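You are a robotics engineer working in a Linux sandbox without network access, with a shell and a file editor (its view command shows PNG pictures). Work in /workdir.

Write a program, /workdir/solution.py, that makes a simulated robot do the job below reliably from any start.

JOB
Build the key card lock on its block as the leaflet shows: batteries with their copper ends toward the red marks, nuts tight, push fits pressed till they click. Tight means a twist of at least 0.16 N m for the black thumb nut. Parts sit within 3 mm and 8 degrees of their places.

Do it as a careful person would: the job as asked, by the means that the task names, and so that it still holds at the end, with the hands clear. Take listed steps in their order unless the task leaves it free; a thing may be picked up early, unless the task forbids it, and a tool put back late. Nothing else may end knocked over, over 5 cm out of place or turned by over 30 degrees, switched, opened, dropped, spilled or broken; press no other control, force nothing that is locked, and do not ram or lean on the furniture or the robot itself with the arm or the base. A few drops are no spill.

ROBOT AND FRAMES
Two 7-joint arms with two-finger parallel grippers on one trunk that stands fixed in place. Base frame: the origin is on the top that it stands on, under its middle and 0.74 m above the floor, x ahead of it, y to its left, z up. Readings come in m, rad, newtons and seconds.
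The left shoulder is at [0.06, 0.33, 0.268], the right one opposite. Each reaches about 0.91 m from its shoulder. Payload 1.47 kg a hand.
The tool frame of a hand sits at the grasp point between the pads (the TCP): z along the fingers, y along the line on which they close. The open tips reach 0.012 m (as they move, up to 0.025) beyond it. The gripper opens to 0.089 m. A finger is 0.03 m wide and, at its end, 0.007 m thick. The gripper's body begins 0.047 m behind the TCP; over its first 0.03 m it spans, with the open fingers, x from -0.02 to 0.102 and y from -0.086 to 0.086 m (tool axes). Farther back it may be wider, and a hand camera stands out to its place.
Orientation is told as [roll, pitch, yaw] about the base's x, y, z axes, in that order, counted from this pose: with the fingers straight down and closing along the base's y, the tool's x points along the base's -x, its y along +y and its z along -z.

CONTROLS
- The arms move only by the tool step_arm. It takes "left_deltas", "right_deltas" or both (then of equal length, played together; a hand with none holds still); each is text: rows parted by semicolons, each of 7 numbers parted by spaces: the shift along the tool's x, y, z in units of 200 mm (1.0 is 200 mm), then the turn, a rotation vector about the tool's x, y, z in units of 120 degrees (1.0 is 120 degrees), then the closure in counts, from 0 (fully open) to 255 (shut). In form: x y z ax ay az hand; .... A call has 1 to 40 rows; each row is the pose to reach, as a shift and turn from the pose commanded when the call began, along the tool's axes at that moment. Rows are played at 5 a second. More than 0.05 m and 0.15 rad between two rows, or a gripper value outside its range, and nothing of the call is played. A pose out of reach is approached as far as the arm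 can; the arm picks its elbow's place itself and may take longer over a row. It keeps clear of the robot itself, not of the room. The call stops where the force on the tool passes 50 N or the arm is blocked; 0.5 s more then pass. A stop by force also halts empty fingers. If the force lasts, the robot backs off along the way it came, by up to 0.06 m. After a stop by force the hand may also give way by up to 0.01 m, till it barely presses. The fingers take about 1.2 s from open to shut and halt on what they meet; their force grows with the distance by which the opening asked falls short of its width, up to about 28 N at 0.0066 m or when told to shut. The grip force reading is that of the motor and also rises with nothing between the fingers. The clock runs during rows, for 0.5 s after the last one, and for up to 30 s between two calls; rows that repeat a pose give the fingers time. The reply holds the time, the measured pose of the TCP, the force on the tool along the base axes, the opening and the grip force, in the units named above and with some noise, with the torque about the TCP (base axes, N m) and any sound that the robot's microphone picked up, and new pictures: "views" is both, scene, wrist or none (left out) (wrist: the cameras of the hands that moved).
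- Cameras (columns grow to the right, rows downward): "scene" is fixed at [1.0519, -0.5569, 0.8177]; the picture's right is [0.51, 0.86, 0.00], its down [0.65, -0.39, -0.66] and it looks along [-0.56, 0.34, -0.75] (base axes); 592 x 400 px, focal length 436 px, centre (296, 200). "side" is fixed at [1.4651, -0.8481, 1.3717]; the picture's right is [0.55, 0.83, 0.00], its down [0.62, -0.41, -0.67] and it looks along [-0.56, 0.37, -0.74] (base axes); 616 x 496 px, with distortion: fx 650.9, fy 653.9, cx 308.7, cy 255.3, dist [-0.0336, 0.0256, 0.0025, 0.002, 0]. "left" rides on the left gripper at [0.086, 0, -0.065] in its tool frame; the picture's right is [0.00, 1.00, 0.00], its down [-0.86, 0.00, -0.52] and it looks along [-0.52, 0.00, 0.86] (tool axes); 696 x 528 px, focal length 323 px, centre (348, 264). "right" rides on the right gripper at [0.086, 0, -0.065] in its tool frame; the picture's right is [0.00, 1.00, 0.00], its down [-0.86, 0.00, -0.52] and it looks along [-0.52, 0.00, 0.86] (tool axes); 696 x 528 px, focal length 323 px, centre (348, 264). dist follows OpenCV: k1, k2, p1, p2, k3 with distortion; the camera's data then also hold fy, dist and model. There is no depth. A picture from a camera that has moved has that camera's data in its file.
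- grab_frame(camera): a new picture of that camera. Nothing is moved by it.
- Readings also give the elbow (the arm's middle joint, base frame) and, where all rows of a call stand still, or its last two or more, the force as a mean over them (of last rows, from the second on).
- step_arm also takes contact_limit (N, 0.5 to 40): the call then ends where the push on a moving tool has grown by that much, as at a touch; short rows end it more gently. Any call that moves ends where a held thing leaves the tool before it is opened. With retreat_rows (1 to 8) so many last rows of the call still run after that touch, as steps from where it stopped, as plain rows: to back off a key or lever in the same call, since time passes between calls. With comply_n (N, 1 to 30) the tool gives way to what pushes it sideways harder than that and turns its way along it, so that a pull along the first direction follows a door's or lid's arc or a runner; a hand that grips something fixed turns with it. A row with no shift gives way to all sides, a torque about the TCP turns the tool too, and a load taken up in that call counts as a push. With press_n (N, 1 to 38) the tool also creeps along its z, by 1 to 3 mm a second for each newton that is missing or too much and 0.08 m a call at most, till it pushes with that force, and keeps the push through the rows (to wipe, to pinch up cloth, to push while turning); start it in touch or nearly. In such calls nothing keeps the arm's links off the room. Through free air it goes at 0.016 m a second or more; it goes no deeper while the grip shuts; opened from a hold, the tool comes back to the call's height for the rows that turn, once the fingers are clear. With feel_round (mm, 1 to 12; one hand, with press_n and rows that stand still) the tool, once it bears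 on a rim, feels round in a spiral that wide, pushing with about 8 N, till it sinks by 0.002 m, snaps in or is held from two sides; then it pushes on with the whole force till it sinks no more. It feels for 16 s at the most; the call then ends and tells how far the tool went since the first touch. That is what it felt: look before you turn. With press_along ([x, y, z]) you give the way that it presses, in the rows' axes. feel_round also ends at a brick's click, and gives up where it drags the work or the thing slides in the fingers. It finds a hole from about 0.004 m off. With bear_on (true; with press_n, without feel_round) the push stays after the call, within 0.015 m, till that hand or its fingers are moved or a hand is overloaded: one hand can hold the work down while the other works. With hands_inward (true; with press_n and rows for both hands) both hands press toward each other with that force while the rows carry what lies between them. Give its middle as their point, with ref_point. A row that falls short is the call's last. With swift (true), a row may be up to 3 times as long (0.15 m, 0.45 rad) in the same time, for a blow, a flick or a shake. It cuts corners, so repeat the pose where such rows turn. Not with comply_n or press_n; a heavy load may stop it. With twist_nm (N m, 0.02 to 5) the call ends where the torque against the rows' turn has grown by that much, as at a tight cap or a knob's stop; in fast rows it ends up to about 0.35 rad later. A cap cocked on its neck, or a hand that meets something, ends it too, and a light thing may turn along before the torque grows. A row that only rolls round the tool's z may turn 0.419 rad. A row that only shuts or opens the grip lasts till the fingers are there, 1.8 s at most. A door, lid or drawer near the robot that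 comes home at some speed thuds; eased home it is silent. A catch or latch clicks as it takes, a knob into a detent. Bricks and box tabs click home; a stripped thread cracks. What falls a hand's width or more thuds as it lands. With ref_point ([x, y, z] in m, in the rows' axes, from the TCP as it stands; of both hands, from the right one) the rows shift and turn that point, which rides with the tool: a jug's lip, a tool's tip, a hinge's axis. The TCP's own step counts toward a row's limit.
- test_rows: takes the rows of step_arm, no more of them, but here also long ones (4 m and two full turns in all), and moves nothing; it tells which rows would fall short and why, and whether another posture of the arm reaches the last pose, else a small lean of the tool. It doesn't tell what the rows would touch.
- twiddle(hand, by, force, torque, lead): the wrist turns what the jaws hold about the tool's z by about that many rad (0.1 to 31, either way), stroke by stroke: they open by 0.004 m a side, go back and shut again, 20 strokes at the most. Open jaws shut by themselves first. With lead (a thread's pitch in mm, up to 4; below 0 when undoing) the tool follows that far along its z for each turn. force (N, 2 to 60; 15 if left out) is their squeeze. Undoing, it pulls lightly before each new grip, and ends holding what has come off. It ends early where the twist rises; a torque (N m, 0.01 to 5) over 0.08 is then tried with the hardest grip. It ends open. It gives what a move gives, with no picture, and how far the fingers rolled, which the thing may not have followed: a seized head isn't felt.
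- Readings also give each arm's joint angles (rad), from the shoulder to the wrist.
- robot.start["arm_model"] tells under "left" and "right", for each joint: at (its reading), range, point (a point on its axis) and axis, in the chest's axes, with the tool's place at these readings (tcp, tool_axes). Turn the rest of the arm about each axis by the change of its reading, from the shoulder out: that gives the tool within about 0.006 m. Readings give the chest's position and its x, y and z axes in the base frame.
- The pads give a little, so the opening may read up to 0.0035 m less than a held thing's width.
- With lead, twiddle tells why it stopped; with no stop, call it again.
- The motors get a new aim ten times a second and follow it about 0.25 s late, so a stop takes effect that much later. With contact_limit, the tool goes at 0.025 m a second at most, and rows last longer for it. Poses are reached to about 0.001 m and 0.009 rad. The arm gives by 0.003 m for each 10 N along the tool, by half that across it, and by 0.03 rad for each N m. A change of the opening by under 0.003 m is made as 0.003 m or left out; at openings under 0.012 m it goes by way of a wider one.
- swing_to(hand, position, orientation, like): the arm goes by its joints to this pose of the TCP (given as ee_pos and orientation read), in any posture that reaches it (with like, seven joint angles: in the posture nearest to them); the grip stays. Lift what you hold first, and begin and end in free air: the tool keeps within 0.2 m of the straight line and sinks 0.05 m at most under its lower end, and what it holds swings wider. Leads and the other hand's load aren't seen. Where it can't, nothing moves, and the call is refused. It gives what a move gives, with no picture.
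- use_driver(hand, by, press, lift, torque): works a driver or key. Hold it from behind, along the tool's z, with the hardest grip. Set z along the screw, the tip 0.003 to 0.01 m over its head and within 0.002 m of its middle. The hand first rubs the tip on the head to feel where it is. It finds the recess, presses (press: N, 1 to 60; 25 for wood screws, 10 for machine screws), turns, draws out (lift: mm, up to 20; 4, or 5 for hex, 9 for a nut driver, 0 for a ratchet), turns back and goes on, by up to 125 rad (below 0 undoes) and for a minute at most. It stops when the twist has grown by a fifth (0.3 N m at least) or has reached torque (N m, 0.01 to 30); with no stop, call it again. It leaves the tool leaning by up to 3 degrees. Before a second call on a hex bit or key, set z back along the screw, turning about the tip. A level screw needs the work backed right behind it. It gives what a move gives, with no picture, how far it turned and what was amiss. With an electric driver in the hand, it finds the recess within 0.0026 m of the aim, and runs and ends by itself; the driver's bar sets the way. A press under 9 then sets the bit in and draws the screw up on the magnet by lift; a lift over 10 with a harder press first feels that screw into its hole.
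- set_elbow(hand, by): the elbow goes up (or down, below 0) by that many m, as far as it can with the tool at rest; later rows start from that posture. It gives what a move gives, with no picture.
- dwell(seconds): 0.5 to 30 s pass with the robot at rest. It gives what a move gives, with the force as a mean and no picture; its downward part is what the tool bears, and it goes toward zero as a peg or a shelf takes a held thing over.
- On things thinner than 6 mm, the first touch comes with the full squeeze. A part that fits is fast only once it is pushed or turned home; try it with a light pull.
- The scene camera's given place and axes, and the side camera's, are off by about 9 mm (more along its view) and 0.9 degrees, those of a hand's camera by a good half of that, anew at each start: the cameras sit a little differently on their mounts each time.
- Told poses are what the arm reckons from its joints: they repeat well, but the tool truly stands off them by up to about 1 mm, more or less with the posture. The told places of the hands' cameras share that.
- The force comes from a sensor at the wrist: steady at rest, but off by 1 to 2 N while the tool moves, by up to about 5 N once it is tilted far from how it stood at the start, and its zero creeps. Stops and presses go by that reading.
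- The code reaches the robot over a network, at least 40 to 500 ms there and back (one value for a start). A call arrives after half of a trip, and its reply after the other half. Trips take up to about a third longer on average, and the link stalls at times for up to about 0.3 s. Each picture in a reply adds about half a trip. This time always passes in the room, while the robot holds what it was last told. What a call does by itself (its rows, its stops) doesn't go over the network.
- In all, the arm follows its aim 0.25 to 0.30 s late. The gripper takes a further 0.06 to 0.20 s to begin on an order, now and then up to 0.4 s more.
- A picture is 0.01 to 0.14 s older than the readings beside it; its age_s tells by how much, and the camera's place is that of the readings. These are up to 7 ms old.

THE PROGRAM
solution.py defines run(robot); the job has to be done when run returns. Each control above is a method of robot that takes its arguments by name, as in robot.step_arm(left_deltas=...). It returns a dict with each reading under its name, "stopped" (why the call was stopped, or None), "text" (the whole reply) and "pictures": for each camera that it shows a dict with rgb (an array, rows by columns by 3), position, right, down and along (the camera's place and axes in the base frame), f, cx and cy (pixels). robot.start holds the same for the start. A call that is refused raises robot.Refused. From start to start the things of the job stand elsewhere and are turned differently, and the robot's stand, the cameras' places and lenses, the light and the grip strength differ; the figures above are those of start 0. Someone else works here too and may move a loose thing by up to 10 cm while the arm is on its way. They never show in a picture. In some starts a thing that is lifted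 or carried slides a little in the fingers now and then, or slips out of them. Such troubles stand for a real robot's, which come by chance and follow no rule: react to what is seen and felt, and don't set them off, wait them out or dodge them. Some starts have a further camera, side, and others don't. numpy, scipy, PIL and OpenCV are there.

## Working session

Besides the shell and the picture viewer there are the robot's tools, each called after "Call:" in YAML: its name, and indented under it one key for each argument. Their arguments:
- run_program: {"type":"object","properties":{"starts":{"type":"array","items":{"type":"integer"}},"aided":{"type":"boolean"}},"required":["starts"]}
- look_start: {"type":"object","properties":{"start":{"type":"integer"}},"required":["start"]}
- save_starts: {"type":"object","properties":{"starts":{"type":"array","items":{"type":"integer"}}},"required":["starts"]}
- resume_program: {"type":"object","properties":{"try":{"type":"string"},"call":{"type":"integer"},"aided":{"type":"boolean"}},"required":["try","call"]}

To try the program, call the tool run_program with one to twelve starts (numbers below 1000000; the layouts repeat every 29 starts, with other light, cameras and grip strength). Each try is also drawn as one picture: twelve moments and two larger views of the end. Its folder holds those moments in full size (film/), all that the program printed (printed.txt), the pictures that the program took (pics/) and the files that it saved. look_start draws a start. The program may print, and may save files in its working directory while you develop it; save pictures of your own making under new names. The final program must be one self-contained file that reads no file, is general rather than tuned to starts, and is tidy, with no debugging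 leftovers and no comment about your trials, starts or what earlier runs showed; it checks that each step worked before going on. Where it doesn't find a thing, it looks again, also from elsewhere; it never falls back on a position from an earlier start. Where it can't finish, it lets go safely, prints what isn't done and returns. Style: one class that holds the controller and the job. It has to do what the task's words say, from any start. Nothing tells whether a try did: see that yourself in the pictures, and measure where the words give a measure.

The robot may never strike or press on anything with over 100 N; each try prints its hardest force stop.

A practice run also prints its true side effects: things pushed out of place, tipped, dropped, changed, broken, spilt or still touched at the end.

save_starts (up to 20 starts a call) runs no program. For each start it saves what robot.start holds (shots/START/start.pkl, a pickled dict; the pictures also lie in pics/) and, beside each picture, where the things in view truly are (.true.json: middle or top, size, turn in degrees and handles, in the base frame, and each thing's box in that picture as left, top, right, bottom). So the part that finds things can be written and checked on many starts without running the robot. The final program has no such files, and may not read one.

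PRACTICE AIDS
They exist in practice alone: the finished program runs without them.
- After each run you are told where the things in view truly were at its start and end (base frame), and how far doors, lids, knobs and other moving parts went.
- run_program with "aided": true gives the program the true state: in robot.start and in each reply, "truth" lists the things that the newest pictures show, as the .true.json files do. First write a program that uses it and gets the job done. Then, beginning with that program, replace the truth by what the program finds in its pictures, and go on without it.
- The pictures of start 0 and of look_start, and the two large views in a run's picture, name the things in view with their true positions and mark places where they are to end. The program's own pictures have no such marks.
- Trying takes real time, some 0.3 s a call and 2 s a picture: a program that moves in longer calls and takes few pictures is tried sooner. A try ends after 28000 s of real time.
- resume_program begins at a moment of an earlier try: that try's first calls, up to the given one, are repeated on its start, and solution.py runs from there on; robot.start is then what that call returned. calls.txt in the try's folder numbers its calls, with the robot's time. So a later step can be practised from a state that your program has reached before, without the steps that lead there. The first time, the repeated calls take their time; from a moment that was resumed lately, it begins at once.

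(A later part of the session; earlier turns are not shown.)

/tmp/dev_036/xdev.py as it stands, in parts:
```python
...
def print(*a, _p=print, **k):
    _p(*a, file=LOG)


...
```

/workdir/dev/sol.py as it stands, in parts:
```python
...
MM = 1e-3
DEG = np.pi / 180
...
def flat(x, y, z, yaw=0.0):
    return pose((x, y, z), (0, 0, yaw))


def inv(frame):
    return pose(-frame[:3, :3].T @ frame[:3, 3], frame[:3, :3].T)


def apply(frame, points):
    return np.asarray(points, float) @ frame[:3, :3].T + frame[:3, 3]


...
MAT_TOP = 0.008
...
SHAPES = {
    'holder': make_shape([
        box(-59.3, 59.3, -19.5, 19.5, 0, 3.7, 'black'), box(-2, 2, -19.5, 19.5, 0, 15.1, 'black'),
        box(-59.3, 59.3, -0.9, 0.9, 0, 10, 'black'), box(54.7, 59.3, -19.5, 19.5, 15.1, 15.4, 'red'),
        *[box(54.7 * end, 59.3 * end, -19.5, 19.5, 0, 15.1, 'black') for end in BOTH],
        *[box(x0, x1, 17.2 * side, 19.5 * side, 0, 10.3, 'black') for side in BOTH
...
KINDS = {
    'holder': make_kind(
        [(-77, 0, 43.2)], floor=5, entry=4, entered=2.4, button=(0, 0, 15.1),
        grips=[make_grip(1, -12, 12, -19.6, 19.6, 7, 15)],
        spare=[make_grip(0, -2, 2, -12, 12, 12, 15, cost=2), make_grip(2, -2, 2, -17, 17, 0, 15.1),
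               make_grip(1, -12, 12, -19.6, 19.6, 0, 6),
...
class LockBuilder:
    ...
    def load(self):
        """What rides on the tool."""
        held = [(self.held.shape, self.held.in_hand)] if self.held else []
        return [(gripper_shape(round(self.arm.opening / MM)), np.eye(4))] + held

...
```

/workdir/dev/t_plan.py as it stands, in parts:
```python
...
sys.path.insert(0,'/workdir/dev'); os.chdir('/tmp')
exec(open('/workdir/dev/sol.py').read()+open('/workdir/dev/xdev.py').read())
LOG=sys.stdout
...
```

Call:
run_program:
  starts: [255,258,261,263,266,270,273,278,281,283]

```text
start 255: the program ran to its end; ended at 1015 s after 459 calls; force stops 0; side effects: none; picture: runs/036_start255/film.png
truly, at the start (base frame, m): lock test block middle [0.57, -0.108, 0.051], turned 7.0 degrees; brass follower middle [0.811, -0.105, 0.015], turned -13.0 degrees; square spindle middle [0.828, -0.19, 0.033], turned 7.0 degrees; lock cover middle [0.585, -0.224, 0.025], turned 7.0 degrees; battery holder middle [0.307, -0.299, 0.016], turned 11.0 degrees; lock battery middle [0.246, -0.179, 0.015], turned 7.0 degrees; lock battery middle [0.33, -0.168, 0.015], turned -173.0 degrees; lock battery middle [0.253, -0.233, 0.015], turned -173.0 degrees; lock battery middle [0.338, -0.222, 0.015], turned 7.0 degrees; card reader module middle [0.458, -0.324, 0.019], turned 7.0 degrees; clutch motor middle [0.536, -0.314, 0.017], turned 77.0 degrees; black thumb nut middle [0.62, -0.303, 0.015], turned 7.0 degrees; black thumb nut middle [0.682, -0.295, 0.015], turned 7.0 degrees; lever handle middle [0.898, -0.15, 0.029], turned 7.0 degrees; privacy turn middle [0.749, -0.286, 0.02], turned 37.0 degrees; door lock leaflet middle [0.58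, 0.177, 0.133], turned 21.0 degrees
truly, at the end (base frame, m): lock test block middle [0.57, -0.109, 0.051], turned 7.0 degrees; brass follower middle [0.663, -0.096, 0.058], turned 8.0 degrees; square spindle middle [0.668, -0.097, 0.077], turned 8.0 degrees; lock cover middle [0.57, -0.108, 0.065], turned 7.0 degrees; battery holder middle [0.494, -0.119, 0.059], turned 7.0 degrees; lock battery middle [0.464, -0.113, 0.062], turned 8.0 degrees; lock battery middle [0.467, -0.131, 0.062], turned 7.0 degrees; lock battery middle [0.521, -0.106, 0.062], turned 7.0 degrees; lock battery middle [0.523, -0.124, 0.062], turned 8.0 degrees; card reader module middle [0.581, -0.107, 0.061], turned 8.0 degrees; clutch motor middle [0.626, -0.101, 0.06], turned 7.0 degrees; black thumb nut middle [0.422, -0.128, 0.089], turned 18.0 degrees; black thumb nut middle [0.609, -0.103, 0.089], turned -12.0 degrees; lever handle middle [0.675, -0.147, 0.1], turned 8.0 degrees; privacy turn middle [0.707, -0.091, 0.094], turned 7.0 degrees
Looking again, since the battery slipped out.

start 258: the program ran to its end; ended at 999 s after 426 calls; force stops 0; side effects: none; picture: runs/036_start258/film.png
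truly, at the start (base frame, m): lock test block middle [0.614, -0.24, 0.051], turned -7.0 degrees; brass follower middle [0.849, -0.295, 0.015], turned -27.0 degrees; square spindle middle [0.844, -0.382, 0.033], turned -7.0 degrees; lock cover middle [0.601, -0.356, 0.025], turned -7.0 degrees; battery holder middle [0.313, -0.361, 0.016], turned -3.0 degrees; lock battery middle [0.283, -0.23, 0.015], turned -7.0 degrees; lock battery middle [0.367, -0.24, 0.015], turned 173.0 degrees; lock battery middle [0.277, -0.285, 0.015], turned 173.0 degrees; lock battery middle [0.361, -0.295, 0.015], turned -7.0 degrees; card reader module middle [0.453, -0.423, 0.019], turned -7.0 degrees; clutch motor middle [0.532, -0.432, 0.017], turned 63.0 degrees; black thumb nut middle [0.616, -0.441, 0.015], turned -7.0 degrees; black thumb nut middle [0.678, -0.448, 0.015], turned -7.0 degrees; lever handle middle [0.922, -0.359, 0.029], turned -7.0 degrees; privacy turn middle [0.745, -0.456, 0.02], turned 23.0 degrees; door lock leaflet middle [0.666, 0.009, 0.133], turned -8.0 degrees
truly, at the end (base frame, m): lock test block middle [0.613, -0.24, 0.051], turned -7.0 degrees; brass follower middle [0.707, -0.25, 0.058], turned -6.0 degrees; square spindle middle [0.712, -0.252, 0.077], turned -6.0 degrees; lock cover middle [0.613, -0.24, 0.065], turned -7.0 degrees; battery holder middle [0.537, -0.231, 0.059], turned -7.0 degrees; lock battery middle [0.51, -0.219, 0.062], turned -7.0 degrees; lock battery middle [0.508, -0.237, 0.062], turned -6.0 degrees; lock battery middle [0.566, -0.225, 0.062], turned -6.0 degrees; lock battery middle [0.564, -0.243, 0.062], turned -7.0 degrees; card reader module middle [0.624, -0.241, 0.062], turned -7.0 degrees; clutch motor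 middle [0.67, -0.246, 0.06], turned -7.0 degrees; black thumb nut middle [0.465, -0.223, 0.089], turned -7.0 degrees; black thumb nut middle [0.652, -0.244, 0.089], turned -26.0 degrees; lever handle middle [0.706, -0.303, 0.1], turned -6.0 degrees; privacy turn middle [0.75, -0.256, 0.094], turned -6.0 degrees

start 261: the program ran to its end; ended at 1003 s after 407 calls; force stops 0; side effects: none; picture: runs/036_start261/film.png
truly, at the start (base frame, m): lock test block middle [0.581, -0.098, 0.051], turned 8.0 degrees; brass follower middle [0.822, -0.091, 0.015], turned -12.0 degrees; square spindle middle [0.84, -0.176, 0.033], turned 8.0 degrees; lock cover middle [0.598, -0.213, 0.025], turned 8.0 degrees; battery holder middle [0.321, -0.292, 0.016], turned 12.0 degrees; lock battery middle [0.258, -0.173, 0.015], turned 8.0 degrees; lock battery middle [0.342, -0.161, 0.015], turned -172.0 degrees; lock battery middle [0.266, -0.228, 0.015], turned -172.0 degrees; lock battery middle [0.35, -0.215, 0.015], turned 8.0 degrees; card reader module middle [0.472, -0.316, 0.019], turned 8.0 degrees; clutch motor middle [0.55, -0.304, 0.017], turned 78.0 degrees; black thumb nut middle [0.634, -0.292, 0.015], turned 8.0 degrees; black thumb nut middle [0.696, -0.283, 0.015], turned 8.0 degrees; lever handle middle [0.909, -0.135, 0.029], turned 8.0 degrees; privacy turn middle [0.763, -0.273, 0.02], turned 38.0 degrees; door lock leaflet middle [0.492, 0.119, 0.133], turned 5.0 degrees
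truly, at the end (base frame, m): lock test block middle [0.581, -0.098, 0.051], turned 8.0 degrees; brass follower middle [0.674, -0.084, 0.058], turned 9.0 degrees; square spindle middle [0.68, -0.085, 0.077], turned 9.0 degrees; lock cover middle [0.581, -0.097, 0.065], turned 8.0 degrees; battery holder middle [0.505, -0.109, 0.059], turned 8.0 degrees; lock battery middle [0.476, -0.104, 0.062], turned 8.0 degrees; lock battery middle [0.478, -0.122, 0.062], turned 8.0 degrees; lock battery middle [0.532, -0.096, 0.062], turned 8.0 degrees; lock battery middle [0.534, -0.114, 0.062], turned 8.0 degrees; card reader module middle [0.592, -0.096, 0.061], turned 8.0 degrees; clutch motor middle [0.638, -0.09, 0.06], turned 8.0 degrees; black thumb nut middle [0.434, -0.119, 0.089], turned 14.0 degrees; black thumb nut middle [0.62, -0.092, 0.089], turned -9.0 degrees; lever handle middle [0.687, -0.135, 0.1], turned 9.0 degrees; privacy turn middle [0.718, -0.078, 0.094], turned 8.0 degrees

start 263: the program ran to its end; ended at 1002 s after 432 calls; force stops 0; side effects: none; picture: runs/036_start263/film.png
truly, at the start (base frame, m): lock test block middle [0.574, -0.222, 0.051], turned -4.0 degrees; brass follower middle [0.811, -0.268, 0.015], turned -24.0 degrees; square spindle middle [0.81, -0.355, 0.033], turned -4.0 degrees; lock cover middle [0.565, -0.339, 0.025], turned -4.0 degrees; battery holder middle [0.278, -0.355, 0.016], turned 0.0 degrees; lock battery middle [0.243, -0.225, 0.015], turned -4.0 degrees; lock battery middle [0.328, -0.232, 0.015], turned 176.0 degrees; lock battery middle [0.239, -0.28, 0.015], turned 176.0 degrees; lock battery middle [0.324, -0.287, 0.015], turned -4.0 degrees; card reader module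 middle [0.421, -0.411, 0.019], turned -4.0 degrees; clutch motor middle [0.499, -0.417, 0.017], turned 66.0 degrees; black thumb nut middle [0.584, -0.423, 0.015], turned -4.0 degrees; black thumb nut middle [0.646, -0.428, 0.015], turned -4.0 degrees; lever handle middle [0.887, -0.329, 0.029], turned -4.0 degrees; privacy turn middle [0.714, -0.433, 0.02], turned 26.0 degrees; door lock leaflet middle [0.664, 0.001, 0.133], turned -9.0 degrees
truly, at the end (base frame, m): lock test block middle [0.574, -0.222, 0.051], turned -4.0 degrees; brass follower middle [0.668, -0.229, 0.058], turned -4.0 degrees; square spindle middle [0.673, -0.231, 0.077], turned -4.0 degrees; lock cover middle [0.574, -0.222, 0.065], turned -5.0 degrees; battery holder middle [0.498, -0.217, 0.059], turned -4.0 degrees; lock battery middle [0.47, -0.206, 0.062], turned -4.0 degrees; lock battery middle [0.469, -0.224, 0.062], turned -4.0 degrees; lock battery middle [0.526, -0.21, 0.062], turned -4.0 degrees; lock battery middle [0.525, -0.228, 0.062], turned -4.0 degrees; card reader module middle [0.585, -0.223, 0.061], turned -4.0 degrees; clutch motor middle [0.631, -0.227, 0.06], turned -4.0 degrees; black thumb nut middle [0.426, -0.211, 0.089], turned 6.0 degrees; black thumb nut middle [0.613, -0.225, 0.089], turned 2.0 degrees; lever handle middle [0.669, -0.282, 0.1], turned -4.0 degrees; privacy turn middle [0.712, -0.233, 0.094], turned -4.0 degrees

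start 266: the program ran to its end; ended at 1033 s after 428 calls; force stops 0; side effects: none; picture: runs/036_start266/film.png
truly, at the start (base frame, m): lock test block middle [0.537, -0.228, 0.051], turned -5.0 degrees; brass follower middle [0.773, -0.275, 0.015], turned -25.0 degrees; square spindle middle [0.772, -0.362, 0.033], turned -5.0 degrees; lock cover middle [0.527, -0.344, 0.025], turned -5.0 degrees; battery holder middle [0.24, -0.359, 0.016], turned -1.0 degrees; lock battery middle [0.205, -0.229, 0.015], turned -5.0 degrees; lock battery middle [0.29, -0.236, 0.015], turned 175.0 degrees; lock battery middle [0.201, -0.284, 0.015], turned 175.0 degrees; lock battery middle [0.286, -0.291, 0.015], turned -5.0 degrees; card reader module middle [0.382, -0.416, 0.019], turned -5.0 degrees; clutch motor middle [0.461, -0.422, 0.017], turned 65.0 degrees; black thumb nut middle [0.545, -0.429, 0.015], turned -5.0 degrees; black thumb nut middle [0.607, -0.434, 0.015], turned -5.0 degrees; lever handle middle [0.849, -0.337, 0.029], turned -5.0 degrees; privacy turn middle [0.675, -0.439, 0.02], turned 25.0 degrees; door lock leaflet middle [0.591, 0.017, 0.133], turned -9.0 degrees
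truly, at the end (base frame, m): lock test block middle [0.537, -0.228, 0.051], turned -5.0 degrees; brass follower middle [0.63, -0.235, 0.058], turned -5.0 degrees; square spindle middle [0.636, -0.237, 0.077], turned -5.0 degrees; lock cover middle [0.537, -0.228, 0.065], turned -4.0 degrees; battery holder middle [0.46, -0.222, 0.059], turned -4.0 degrees; lock battery middle [0.433, -0.211, 0.062], turned -5.0 degrees; lock battery middle [0.431, -0.229, 0.062], turned -5.0 degrees; lock battery middle [0.489, -0.215, 0.062], turned -4.0 degrees; lock battery middle [0.488, -0.233, 0.062], turned -4.0 degrees; card reader module middle [0.548, -0.228, 0.061], turned -5.0 degrees; clutch motor middle [0.594, -0.232, 0.06], turned -5.0 degrees; black thumb nut middle [0.388, -0.216, 0.089], turned -7.0 degrees; black thumb nut middle [0.576, -0.231, 0.089], turned -6.0 degrees; lever handle middle [0.632, -0.287, 0.1], turned -5.0 degrees; privacy turn middle [0.674, -0.239, 0.094], turned -4.0 degrees

start 270: the program ran to its end; ended at 1248 s after 524 calls; force stops 0; side effects: none; picture: runs/036_start270/film.png
truly, at the start (base frame, m): lock test block middle [0.528, 0.159, 0.051], turned 81.0 degrees; brass follower middle [0.594, 0.391, 0.015], turned 61.0 degrees; square spindle middle [0.681, 0.382, 0.033], turned 81.0 degrees; lock cover middle [0.643, 0.14, 0.025], turned 81.0 degrees; battery holder middle [0.635, -0.147, 0.016], turned 85.0 degrees; lock battery middle [0.503, -0.171, 0.015], turned 81.0 degrees; lock battery middle [0.516, -0.087, 0.015], turned -99.0 degrees; lock battery middle [0.557, -0.18, 0.015], turned -99.0 degrees; lock battery middle [0.571, -0.096, 0.015], turned 81.0 degrees; card reader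 module middle [0.703, -0.01, 0.019], turned 81.0 degrees; clutch motor middle [0.716, 0.068, 0.017], turned 151.0 degrees; black thumb nut middle [0.729, 0.152, 0.015], turned 81.0 degrees; black thumb nut middle [0.739, 0.213, 0.015], turned 81.0 degrees; lever handle middle [0.662, 0.461, 0.029], turned 81.0 degrees; privacy turn middle [0.75, 0.28, 0.02], turned 111.0 degrees; door lock leaflet middle [0.29, 0.328, 0.133], turned 88.0 degrees
truly, at the end (base frame, m): lock test block middle [0.528, 0.159, 0.051], turned 81.0 degrees; brass follower middle [0.542, 0.251, 0.058], turned 81.0 degrees; square spindle middle [0.544, 0.256, 0.077], turned 81.0 degrees; lock cover middle [0.528, 0.16, 0.065], turned 81.0 degrees; battery holder middle [0.516, 0.083, 0.059], turned 81.0 degrees; lock battery middle [0.502, 0.056, 0.062], turned 81.0 degrees; lock battery middle [0.52, 0.054, 0.062], turned 81.0 degrees; lock battery middle [0.511, 0.112, 0.062], turned 81.0 degrees; lock battery middle [0.529, 0.11, 0.062], turned 81.0 degrees; card reader module middle [0.529, 0.17, 0.061], turned 81.0 degrees; clutch motor middle [0.537, 0.215, 0.06], turned 82.0 degrees; black thumb nut middle [0.504, 0.012, 0.089], turned 86.0 degrees; black thumb nut middle [0.534, 0.197, 0.089], turned 81.0 degrees; lever handle middle [0.594, 0.248, 0.101], turned 81.0 degrees; privacy turn middle [0.55, 0.295, 0.094], turned 82.0 degrees

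start 273: the program ran to its end; ended at 1160 s after 487 calls; force stops 0; side effects: none; picture: runs/036_start273/film.png
truly, at the start (base frame, m): lock test block middle [0.546, -0.224, 0.051], turned -4.0 degrees; brass follower middle [0.783, -0.27, 0.015], turned -24.0 degrees; square spindle middle [0.782, -0.357, 0.033], turned -4.0 degrees; lock cover middle [0.537, -0.341, 0.025], turned -4.0 degrees; battery holder middle [0.25, -0.358, 0.016], turned 0.0 degrees; lock battery middle [0.215, -0.229, 0.015], turned -4.0 degrees; lock battery middle [0.299, -0.235, 0.015], turned 176.0 degrees; lock battery middle [0.21, -0.284, 0.015], turned 176.0 degrees; lock battery middle [0.295, -0.29, 0.015], turned -4.0 degrees; card reader module middle [0.392, -0.414, 0.019], turned -4.0 degrees; clutch motor middle [0.471, -0.42, 0.017], turned 66.0 degrees; black thumb nut middle [0.556, -0.426, 0.015], turned -4.0 degrees; black thumb nut middle [0.618, -0.43, 0.015], turned -4.0 degrees; lever handle middle [0.859, -0.331, 0.029], turned -4.0 degrees; privacy turn middle [0.686, -0.435, 0.02], turned 26.0 degrees; door lock kit board middle [0.54, -0.299, 0.016], turned -4.0 degrees
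truly, at the end (base frame, m): lock test block middle [0.546, -0.225, 0.051], turned -4.0 degrees; brass follower middle [0.639, -0.231, 0.058], turned -4.0 degrees; square spindle middle [0.644, -0.233, 0.077], turned -4.0 degrees; lock cover middle [0.546, -0.225, 0.065], turned -4.0 degrees; battery holder middle [0.469, -0.219, 0.059], turned -4.0 degrees; lock battery middle [0.441, -0.208, 0.062], turned -4.0 degrees; lock battery middle [0.44, -0.226, 0.062], turned -4.0 degrees; lock battery middle [0.498, -0.212, 0.062], turned -4.0 degrees; lock battery middle [0.497, -0.23, 0.062], turned -5.0 degrees; card reader module middle [0.557, -0.225, 0.061], turned -4.0 degrees; clutch motor middle [0.603, -0.229, 0.06], turned -4.0 degrees; black thumb nut middle [0.397, -0.214, 0.089], turned -24.0 degrees; black thumb nut middle [0.585, -0.228, 0.089], turned -19.0 degrees; lever handle middle [0.641, -0.283, 0.101], turned -4.0 degrees; privacy turn middle [0.683, -0.235, 0.094], turned -4.0 degrees
Looking again, since the battery is not where it was.

start 278: the program ran to its end; ended at 998 s after 417 calls; force stops 0; side effects: none; picture: runs/036_start278/film.png
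truly, at the start (base frame, m): lock test block middle [0.544, -0.107, 0.051], turned 4.0 degrees; brass follower middle [0.786, -0.118, 0.015], turned -16.0 degrees; square spindle middle [0.797, -0.204, 0.033], turned 4.0 degrees; lock cover middle [0.553, -0.223, 0.025], turned 4.0 degrees; battery holder middle [0.271, -0.282, 0.016], turned 8.0 degrees; lock battery middle [0.217, -0.158, 0.015], turned 4.0 degrees; lock battery middle [0.302, -0.152, 0.015], turned -176.0 degrees; lock battery middle [0.221, -0.213, 0.015], turned -176.0 degrees; lock battery middle [0.306, -0.207, 0.015], turned 4.0 degrees; card reader module middle [0.42, -0.316, 0.019], turned 4.0 degrees; clutch motor middle [0.499, -0.31, 0.017], turned 74.0 degrees; black thumb nut middle [0.583, -0.304, 0.015], turned 4.0 degrees; black thumb nut middle [0.645, -0.3, 0.015], turned 4.0 degrees; lever handle middle [0.869, -0.168, 0.029], turned 4.0 degrees; privacy turn middle [0.713, -0.295, 0.02], turned 34.0 degrees; door lock leaflet middle [0.581, 0.142, 0.133], turned 12.0 degrees
truly, at the end (base frame, m): lock test block middle [0.545, -0.107, 0.051], turned 4.0 degrees; brass follower middle [0.638, -0.1, 0.058], turned 4.0 degrees; square spindle middle [0.644, -0.102, 0.077], turned 4.0 degrees; lock cover middle [0.545, -0.108, 0.065], turned 4.0 degrees; battery holder middle [0.468, -0.113, 0.059], turned 4.0 degrees; lock battery middle [0.439, -0.106, 0.062], turned 4.0 degrees; lock battery middle [0.44, -0.124, 0.062], turned 5.0 degrees; lock battery middle [0.496, -0.102, 0.062], turned 4.0 degrees; lock battery middle [0.497, -0.12, 0.062], turned 4.0 degrees; card reader module middle [0.556, -0.106, 0.061], turned 4.0 degrees; clutch motor middle [0.602,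 -0.103, 0.06], turned 4.0 degrees; black thumb nut middle [0.396, -0.118, 0.089], turned -12.0 degrees; black thumb nut middle [0.584, -0.104, 0.089], turned -12.0 degrees; lever handle middle [0.647, -0.153, 0.099], turned 4.0 degrees; privacy turn middle [0.682, -0.097, 0.094], turned 4.0 degrees

start 281: the program ran to its end; ended at 1182 s after 514 calls; force stops 0; side effects: none; picture: runs/036_start281/film.png
truly, at the start (base frame, m): lock test block middle [0.486, -0.204, 0.051], turned 96.0 degrees; brass follower middle [0.49, 0.037, 0.015], turned 76.0 degrees; square spindle middle [0.576, 0.051, 0.033], turned 96.0 degrees; lock cover middle [0.602, -0.192, 0.025], turned 96.0 degrees; battery holder middle [0.669, -0.472, 0.016], turned 100.0 degrees; lock battery middle [0.547, -0.529, 0.015], turned 96.0 degrees; lock battery middle [0.539, -0.445, 0.015], turned -84.0 degrees; lock battery middle [0.602, -0.524, 0.015], turned -84.0 degrees; lock battery middle [0.593, -0.439, 0.015], turned 96.0 degrees; card reader module middle [0.699, -0.322, 0.019], turned 96.0 degrees; clutch motor middle [0.691, -0.244, 0.017], turned 166.0 degrees; black thumb nut middle [0.683, -0.159, 0.015], turned 96.0 degrees; black thumb nut middle [0.676, -0.097, 0.015], turned 96.0 degrees; lever handle middle [0.537, 0.123, 0.029], turned 96.0 degrees; privacy turn middle [0.669, -0.03, 0.02], turned 126.0 degrees; door lock leaflet middle [0.218, -0.26, 0.133], turned 97.0 degrees
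truly, at the end (base frame, m): lock test block middle [0.486, -0.204, 0.051], turned 96.0 degrees; brass follower middle [0.476, -0.111, 0.058], turned 96.0 degrees; square spindle middle [0.478, -0.105, 0.077], turned 96.0 degrees; lock cover middle [0.486, -0.203, 0.065], turned 95.0 degrees; battery holder middle [0.493, -0.281, 0.059], turned 96.0 degrees; lock battery middle [0.487, -0.309, 0.062], turned 95.0 degrees; lock battery middle [0.505, -0.308, 0.062], turned 96.0 degrees; lock battery middle [0.482, -0.253, 0.062], turned 95.0 degrees; lock battery middle [0.5, -0.251, 0.062], turned 96.0 degrees; card reader module middle [0.485, -0.193, 0.061], turned 95.0 degrees; clutch motor middle [0.48, -0.147, 0.06], turned 96.0 degrees; black thumb nut middle [0.5, -0.352, 0.089], turned 99.0 degrees; black thumb nut middle [0.482, -0.165, 0.089], turned 100.0 degrees; lever handle middle [0.529, -0.1, 0.099], turned 96.0 degrees; privacy turn middle [0.472, -0.067, 0.094], turned 96.0 degrees
Looking again, since the follower is not where it was.

start 283: the program ran to its end; ended at 1227 s after 516 calls; force stops 0; side effects: none; picture: runs/036_start283/film.png
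truly, at the start (base frame, m): lock test block middle [0.474, 0.083, 0.051], turned 164.0 degrees; brass follower middle [0.251, 0.175, 0.015], turned 144.0 degrees; square spindle middle [0.269, 0.26, 0.033], turned 164.0 degrees; lock cover middle [0.506, 0.195, 0.025], turned 164.0 degrees; battery holder middle [0.79, 0.155, 0.016], turned 168.0 degrees; lock battery middle [0.799, 0.02, 0.015], turned 164.0 degrees; lock battery middle [0.717, 0.043, 0.015], turned -16.0 degrees; lock battery middle [0.814, 0.073, 0.015], turned -16.0 degrees; lock battery middle [0.732, 0.096, 0.015], turned 164.0 degrees; card reader module middle [0.662, 0.238, 0.019], turned 164.0 degrees; clutch motor middle [0.586, 0.259, 0.017], turned -126.0 degrees; black thumb nut middle [0.504, 0.282, 0.015], turned 164.0 degrees; black thumb nut middle [0.444, 0.299, 0.015], turned 164.0 degrees; lever handle middle [0.189, 0.251, 0.029], turned 164.0 degrees; privacy turn middle [0.379, 0.317, 0.02], turned -166.0 degrees; door lock leaflet middle [0.354, -0.122, 0.133], turned 166.0 degrees
truly, at the end (base frame, m): lock test block middle [0.474, 0.083, 0.051], turned 164.0 degrees; brass follower middle [0.384, 0.108, 0.058], turned 164.0 degrees; square spindle middle [0.379, 0.111, 0.077], turned 164.0 degrees; lock cover middle [0.473, 0.083, 0.065], turned 164.0 degrees; battery holder middle [0.548, 0.062, 0.059], turned 164.0 degrees; lock battery middle [0.573, 0.046, 0.062], turned 164.0 degrees; lock battery middle [0.577, 0.063, 0.062], turned 164.0 degrees; lock battery middle [0.518, 0.061, 0.062], turned 164.0 degrees; lock battery middle [0.523, 0.078, 0.062], turned 164.0 degrees; card reader module middle [0.463, 0.086, 0.061], turned 164.0 degrees; clutch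 motor middle [0.419, 0.098, 0.06], turned 165.0 degrees; black thumb nut middle [0.617, 0.042, 0.089], turned 164.0 degrees; black thumb nut middle [0.436, 0.094, 0.089], turned 149.0 degrees; lever handle middle [0.393, 0.16, 0.1], turned 164.0 degrees; privacy turn middle [0.341, 0.121, 0.094], turned 165.0 degrees
Looking again, since the holder is not where it was.
```

```bash
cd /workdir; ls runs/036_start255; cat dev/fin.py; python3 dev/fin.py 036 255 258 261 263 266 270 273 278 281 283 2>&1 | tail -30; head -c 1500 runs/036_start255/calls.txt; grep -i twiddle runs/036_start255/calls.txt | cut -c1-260
```

```text
calls.txt
film
film.png
pics
printed.txt
solution.py
# fin.py RUN starts : true end poses relative to the true block
import sys; a=sys.argv[1:]
exec(open('/workdir/dev/data.py').read())
def rel(truth,names):
    T=things_of(truth); b=[t for t in T if t['name']=='lock test block']
    if not b: return ''
    B=true_frame(b[0],BLOCK); out=[]
    for t in T:
        n=TRUE_NAMES.get(t['name'])
        if n in names:
            c=apply(inv(B),t['centre']); d=min((c-apply(s,SHAPES[n].centre) for s in KINDS[n].seats),key=np.linalg.norm)/MM
            if np.linalg.norm(d)<30: out.append('%s %.1f %.1f %.1f y%d t%d'%(n,*d,t['yaw']-b[0]['yaw'],t['tilt']))
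    return ' | '.join(out)
if __name__=='__main__':
  for n in a[1:]:
    R=records(f'/workdir/runs/{a[0]}_start{n}','views')
    for r in [r for r in R if r['who']=='measure_seated'][-5:]: print(n,r['call'],rel(r['truth'],('lever','spindle','follower','cover','turn')))
Traceback (most recent call last):
  File "/workdir/dev/fin.py", line 16, in <module>
    R=records(f'/workdir/runs/{a[0]}_start{n}','views')
  File "<string>", line 7, in records
FileNotFoundError: [Errno 2] No such file or directory: '/workdir/runs/036_start255/views.pkl'
1 1.4 s step_arm
2 5.4 s swing_to
3 6.6 s step_arm
4 10.6 s swing_to
5 10.7 s grab_frame
6 20.1 s step_arm
7 23.2 s swing_to
8 24.2 s step_arm
9 24.2 s grab_frame
10 27.3 s step_arm
11 28.8 s swing_to
12 29.8 s step_arm
13 29.8 s grab_frame
14 30.9 s step_arm
15 33.4 s swing_to
16 34.4 s step_arm
17 34.4 s grab_frame
18 35.5 s step_arm
19 38.2 s swing_to
20 39.3 s step_arm
21 39.3 s grab_frame
22 40.4 s step_arm
23 42.8 s swing_to
24 43.9 s step_arm
25 44.0 s grab_frame
26 47.9 s step_arm
27 49.4 s swing_to
28 50.5 s step_arm
29 50.5 s grab_frame
30 51.9 s step_arm
31 54.0 s swing_to
32 55.1 s step_arm
33 55.1 s grab_frame
34 56.4 s step_arm
35 58.0 s swing_to
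36 59.0 s step_arm
37 59.0 s grab_frame
38 61.1 s step_arm
39 63.0 s swing_to
40 64.0 s step_arm
41 64.1 s grab_frame
42 65.2 s step_arm
43 66.6 s swing_to
44 67.6 s step_arm
45 67.7 s grab_frame
46 99.3 s step_arm
47 101.8 s swing_to
48 102.9 s step_arm
49 102.9 s grab_frame
50 106.5 s step_arm
51 108.8 s step_arm
52 108.8 s grab_frame
53 111.8 s step_arm
54 113.3 s step_arm
55 114.9 s step_arm
56 117.0 s swing_to
57 118.3 s swing_to
58 120.1 s step_arm
59 120.1 s grab_frame
60 121.4 s step_arm
61 122.4 s step_arm
62 124.1 s step_arm
63 126.1 s step_arm
64 128.1 s step_arm
65 130.1 s step_arm
66 131.0 s swing_to
67 132.6 s step_arm
68 134.0 s step_arm
69 135.4 s step_arm
70 135.4 s grab_frame
71 138.3 s step_arm
72 142.5 s swing_to
73 143.7 s step_arm
74 143.8 s grab_frame
75 145.4 s step_arm
76 148.0 s step_arm
77 148349 579.6 s twiddle
352 622.2 s twiddle
355 673.1 s twiddle
358 702.1 s twiddle
380 781.3 s twiddle
383 824.2 s twiddle
386 874.3 s twiddle
389 904.4 s twiddle
```

View /workdir/runs/036_start255/film.png

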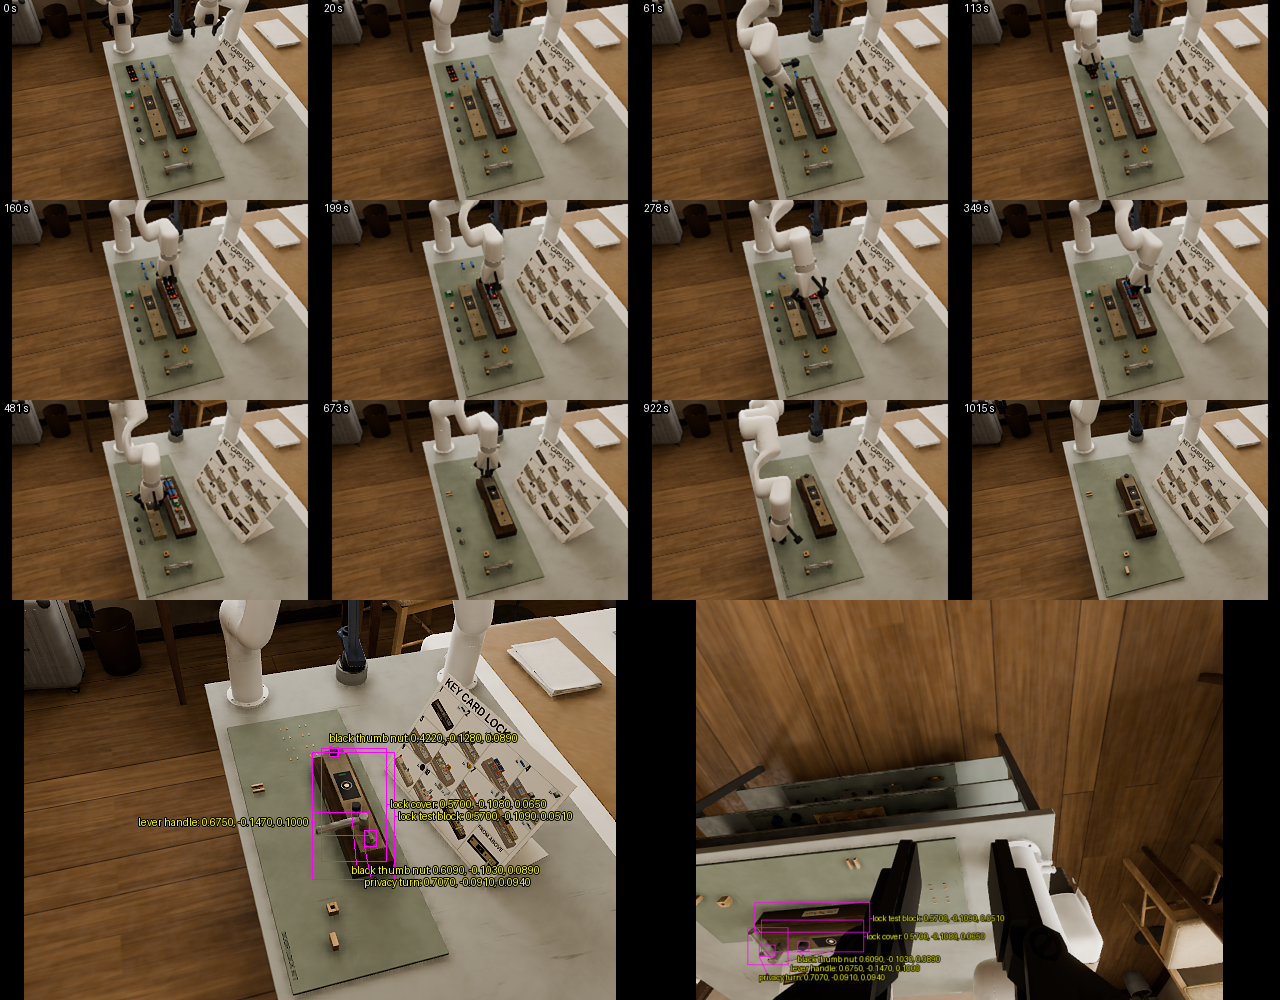

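```bash
cd /workdir; cat > dev/ends.py <<'EOF'
# ends.py FILE: offsets (mm, block frame) of reported true end middles from their seats; one line per start:
# start  then x y z yaw (mm, deg) of block follower spindle cover holder bat*4 reader motor nut nut lever turn
import sys; exec(open('/workdir/dev/sol.py').read())
N='follower spindle cover holder battery battery battery battery reader motor nut nut lever turn'.split()
for l in open(sys.argv[1]):
    v=l.replace(',',' ').split(); n=v[0]; a=np.array(v[1:],float).reshape(-1,4); b,P=a[0],a[1:]
    def offs(yaw):
        B=flat(b[0]*MM,b[1]*MM,MAT_TOP,yaw*DEG)
        return np.array([min((apply(inv(B),p[:3]*MM)-apply(s,SHAPES[k].centre) for s in KINDS[k].seats),key=np.linalg.norm) for k,p in zip(N,P)])/MM
    yaw=min(b[3]+np.linspace(-.5,.5,21),key=lambda y:np.abs(offs(y)[10:12,1]).sum()); o=offs(yaw); d=np.linalg.norm(o,axis=1)
    r=[k for k in range(14) if N[k]!='lever']; w=max(r,key=lambda k:d[k]); dy=max(abs((P[k,3]-b[3]+(m:={'spindle':45,'turn':90}.get(N[k],180)))%(2*m)-m) for k in range(14) if N[k]!='nut')
    print(n,'worst other than lever: %s %.1f mm; worst yaw %d deg; lever middle'%(N[w],d[w],dy),o[12].round(1),'droop ~%.1f deg'%np.degrees(-o[12,2]/47.65))
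EOF
cat > /tmp/e036.txt <<'EOF'
255 570 -109 51 7, 663 -96 58 8, 668 -97 77 8, 570 -108 65 7, 494 -119 59 7, 464 -113 62 8, 467 -131 62 7, 521 -106 62 7, 523 -124 62 8, 581 -107 61 8, 626 -101 60 7, 422 -128 89 18, 609 -103 89 -12, 675 -147 100 8, 707 -91 94 7
258 613 -240 51 -7, 707 -250 58 -6, 712 -252 77 -6, 613 -240 65 -7, 537 -231 59 -7, 510 -219 62 -7, 508 -237 62 -6, 566 -225 62 -6, 564 -243 62 -7, 624 -241 62 -7, 670 -246 60 -7, 465 -223 89 -7, 652 -244 89 -26, 706 -303 100 -6, 750 -256 94 -6
261 581 -98 51 8, 674 -84 58 9, 680 -85 77 9, 581 -97 65 8, 505 -109 59 8, 476 -104 62 8, 478 -122 62 8, 532 -96 62 8, 534 -114 62 8, 592 -96 61 8, 638 -90 60 8, 434 -119 89 14, 620 -92 89 -9, 687 -135 100 9, 718 -78 94 8
263 574 -222 51 -4, 668 -229 58 -4, 673 -231 77 -4, 574 -222 65 -5, 498 -217 59 -4, 470 -206 62 -4, 469 -224 62 -4, 526 -210 62 -4, 525 -228 62 -4, 585 -223 61 -4, 631 -227 60 -4, 426 -211 89 6, 613 -225 89 2, 669 -282 100 -4, 712 -233 94 -4
266 537 -228 51 -5, 630 -235 58 -5, 636 -237 77 -5, 537 -228 65 -4, 460 -222 59 -4, 433 -211 62 -5, 431 -229 62 -5, 489 -215 62 -4, 488 -233 62 -4, 548 -228 61 -5, 594 -232 60 -5, 388 -216 89 -7, 576 -231 89 -6, 632 -287 100 -5, 674 -239 94 -4
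270 528 159 51 81, 542 251 58 81, 544 256 77 81, 528 160 65 81, 516 83 59 81, 502 56 62 81, 520 54 62 81, 511 112 62 81, 529 110 62 81, 529 170 61 81, 537 215 60 82, 504 12 89 86, 534 197 89 81, 594 248 101 81, 550 295 94 82
273 546 -225 51 -4, 639 -231 58 -4, 644 -233 77 -4, 546 -225 65 -4, 469 -219 59 -4, 441 -208 62 -4, 440 -226 62 -4, 498 -212 62 -4, 497 -230 62 -5, 557 -225 61 -4, 603 -229 60 -4, 397 -214 89 -24, 585 -228 89 -19, 641 -283 101 -4, 683 -235 94 -4
278 545 -107 51 4, 638 -100 58 4, 644 -102 77 4, 545 -108 65 4, 468 -113 59 4, 439 -106 62 4, 440 -124 62 5, 496 -102 62 4, 497 -120 62 4, 556 -106 61 4, 602 -103 60 4, 396 -118 89 -12, 584 -104 89 -12, 647 -153 99 4, 682 -97 94 4
281 486 -204 51 96, 476 -111 58 96, 478 -105 77 96, 486 -203 65 95, 493 -281 59 96, 487 -309 62 95, 505 -308 62 96, 482 -253 62 95, 500 -251 62 96, 485 -193 61 95, 480 -147 60 96, 500 -352 89 99, 482 -165 89 100, 529 -100 99 96, 472 -67 94 96
283 474 83 51 164, 384 108 58 164, 379 111 77 164, 473 83 65 164, 548 62 59 164, 573 46 62 164, 577 63 62 164, 518 61 62 164, 523 78 62 164, 463 86 61 164, 419 98 60 165, 617 42 89 164, 436 94 89 149, 393 160 100 164, 341 121 94 165
EOF
python3 dev/ends.py /tmp/e036.txt; for n in 255 258 261 263 266 270 273 278 281 283; do echo $n twiddles $(grep -c twiddle runs/036_start$n/calls.txt) "|" $(cat runs/036_start$n/printed.txt); done; grep -n "#" solution.py | grep -v -- "-----" ; grep -n "open(\|truth\|print(" solution.py; python3 -c "
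import json
for t in json.load(open('shots/0/pics/000_scene.true.json'))['things']:
    if t['name'] in ('lever handle','square spindle'): print(t)
print([k for k in json.load(open('shots/0/pics/000_scene.true.json'))])"
```

```text
255 worst other than lever: follower 1.2 mm; worst yaw 1 deg; lever middle [ 0.3 -3.4 -3.6] droop ~4.4 deg
258 worst other than lever: follower 1.3 mm; worst yaw 1 deg; lever middle [ 0.6 -4.3 -3.6] droop ~4.4 deg
261 worst other than lever: spindle 1.6 mm; worst yaw 1 deg; lever middle [ 0.7 -4.  -3.6] droop ~4.4 deg
263 worst other than lever: spindle 1.8 mm; worst yaw 1 deg; lever middle [ 0.2 -5.1 -3.6] droop ~4.4 deg
266 worst other than lever: spindle 1.3 mm; worst yaw 1 deg; lever middle [ 0.4 -3.5 -3.6] droop ~4.4 deg
270 worst other than lever: follower 1.1 mm; worst yaw 1 deg; lever middle [-0.5 -3.2 -2.6] droop ~3.2 deg
273 worst other than lever: spindle 1.2 mm; worst yaw 1 deg; lever middle [ 0.  -3.2 -2.6] droop ~3.2 deg
278 worst other than lever: spindle 2.5 mm; worst yaw 1 deg; lever middle [-0.7 -5.8 -4.7] droop ~5.6 deg
281 worst other than lever: spindle 1.7 mm; worst yaw 1 deg; lever middle [ 0.4 -5.1 -4.7] droop ~5.6 deg
283 worst other than lever: spindle 1.0 mm; worst yaw 1 deg; lever middle [ 0.1 -4.  -3.6] droop ~4.4 deg
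255 twiddles 8 | Looking again, since the battery slipped out.
258 twiddles 8 |
261 twiddles 8 |
263 twiddles 8 |
266 twiddles 8 |
270 twiddles 8 |
273 twiddles 8 | Looking again, since the battery is not where it was.
278 twiddles 8 |
281 twiddles 8 | Looking again, since the follower is not where it was.
283 twiddles 8 | Looking again, since the holder is not where it was.
82:# colour facing up, colour facing sideways, and by what factor it may be lighter or darker (metals mirror the room)
281:# the wooden rests on which some parts lie ready, in the frames of these parts
296:# the room behind the block that is left to the leaflet on its stand, in the block's frame
325:# in the order of the leaflet
402:# how parts can lie when they are off their rests or have fallen over, the most upright first
1170:            print(f'Giving up, since {trouble}. Not done:', ', '.join(name for name, _ in steps))
1178:            print(f'The hand is not parked, since {trouble}.')
1193:                print(f'Looking again, since {trouble}.')
{'name': 'square spindle', 'centre': [0.84, -0.176, 0.033], 'size': [0.017, 0.017, 0.051], 'yaw': 8.0, 'tilt': 0, 'foot_top_z': [0.008, 0.059], 'box': [395, 310, 405, 322]}
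{'name': 'lever handle', 'centre': [0.909, -0.135, 0.029], 'size': [0.024, 0.122, 0.042], 'yaw': 8.0, 'tilt': 0, 'foot_top_z': [0.008, 0.05], 'box': [417, 313, 464, 358]}
['time_s', 'things']
```

```bash
cd /workdir; ls runs | tr '\n' ' ' | cut -c1-900; echo; ls tmp pics | head -60; for r in runs/00[1-5]*; do echo $r $(ls $r | tr '\n' ' ') $(ls $r/pics 2>/dev/null| wc -l); done; grep -il "follower\|spindle" runs/0[01]*/printed.txt runs/0[01]*/dev.txt 2>/dev/null
```

```text
003_start6 004_start0 005_start0 006_start0 007_start0 008_start0 009_start0 010_start0 011_start0 012_start0 013_start0 014_start0 015_start0 016_start0 017_start0 018_start10 018_start13 018_start17 018_start2 018_start20 018_start22 018_start24 018_start26 018_start5 018_start9 019_start22 019_start24 019_start9 020_start1 020_start2 020_start20 020_start22 020_start24 020_start3 020_start4 020_start5 020_start6 020_start7 020_start8 020_start9 021_start1 021_start2 021_start20 021_start22 021_start24 021_start26 021_start4 021_start5 021_start6 021_start7 021_start9 022_start30 022_start31 022_start33 022_start34 022_start36 022_start38 022_start49 022_start51 022_start55 023_start58 023_start61 023_start66 023_start67 023_start68 023_start69 023_start70 023_start71 023_start72 023_start80 024_start81 024_start82 024_start83 024_start84 024_start85 024_start86 024_start87 024_start88

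pics:

tmp:
a.png
b.png
l0.png
l1.png
l2.png
scene_0.png
scene_1.png
scene_2.png
scene_3.png
t.png
runs/003_start6 pics 1
runs/004_start0 calls.txt film.png printed.txt shots.pkl solution.py x_all.png x_l0_0.png x_l0_1.png x_l0_2.png x_l0_3.png x_l1_0.png x_l1_1.png x_l1_2.png x_l1_3.png x_l2_0.png x_l2_1.png x_l2_2.png x_l2_3.png 0
runs/005_start0 calls.txt film.png printed.txt shots.pkl solution.py 0
runs/004_start0/printed.txt
runs/011_start0/printed.txt
runs/013_start0/printed.txt
runs/014_start0/printed.txt
runs/017_start0/dev.txt
runs/019_start22/dev.txt
runs/019_start24/dev.txt
runs/019_start9/dev.txt
```

View /workdir/runs/004_start0/x_all.png

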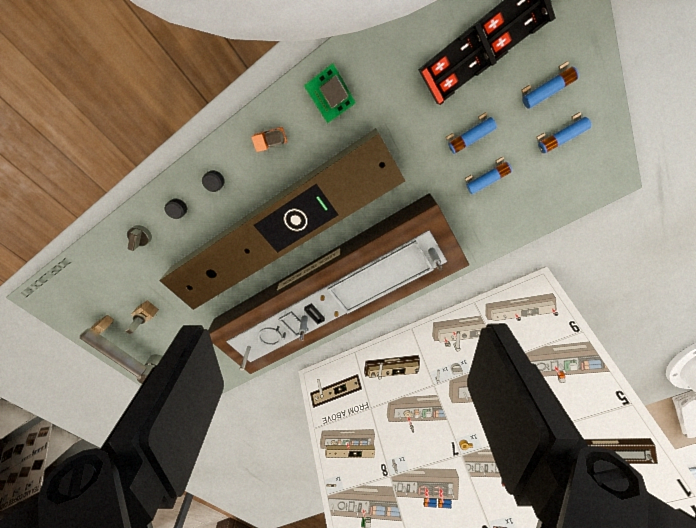

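```bash
cd /workdir; for r in 011 012 013 014; do echo == $r; grep -v "^ *$" runs/${r}_start0/printed.txt | cut -c1-170 | grep -n -i -A14 "PLAN follower\|PLAN spindle" | head -70; done | head -150
```

```text
== 011
== 012
== 013
== 014
```

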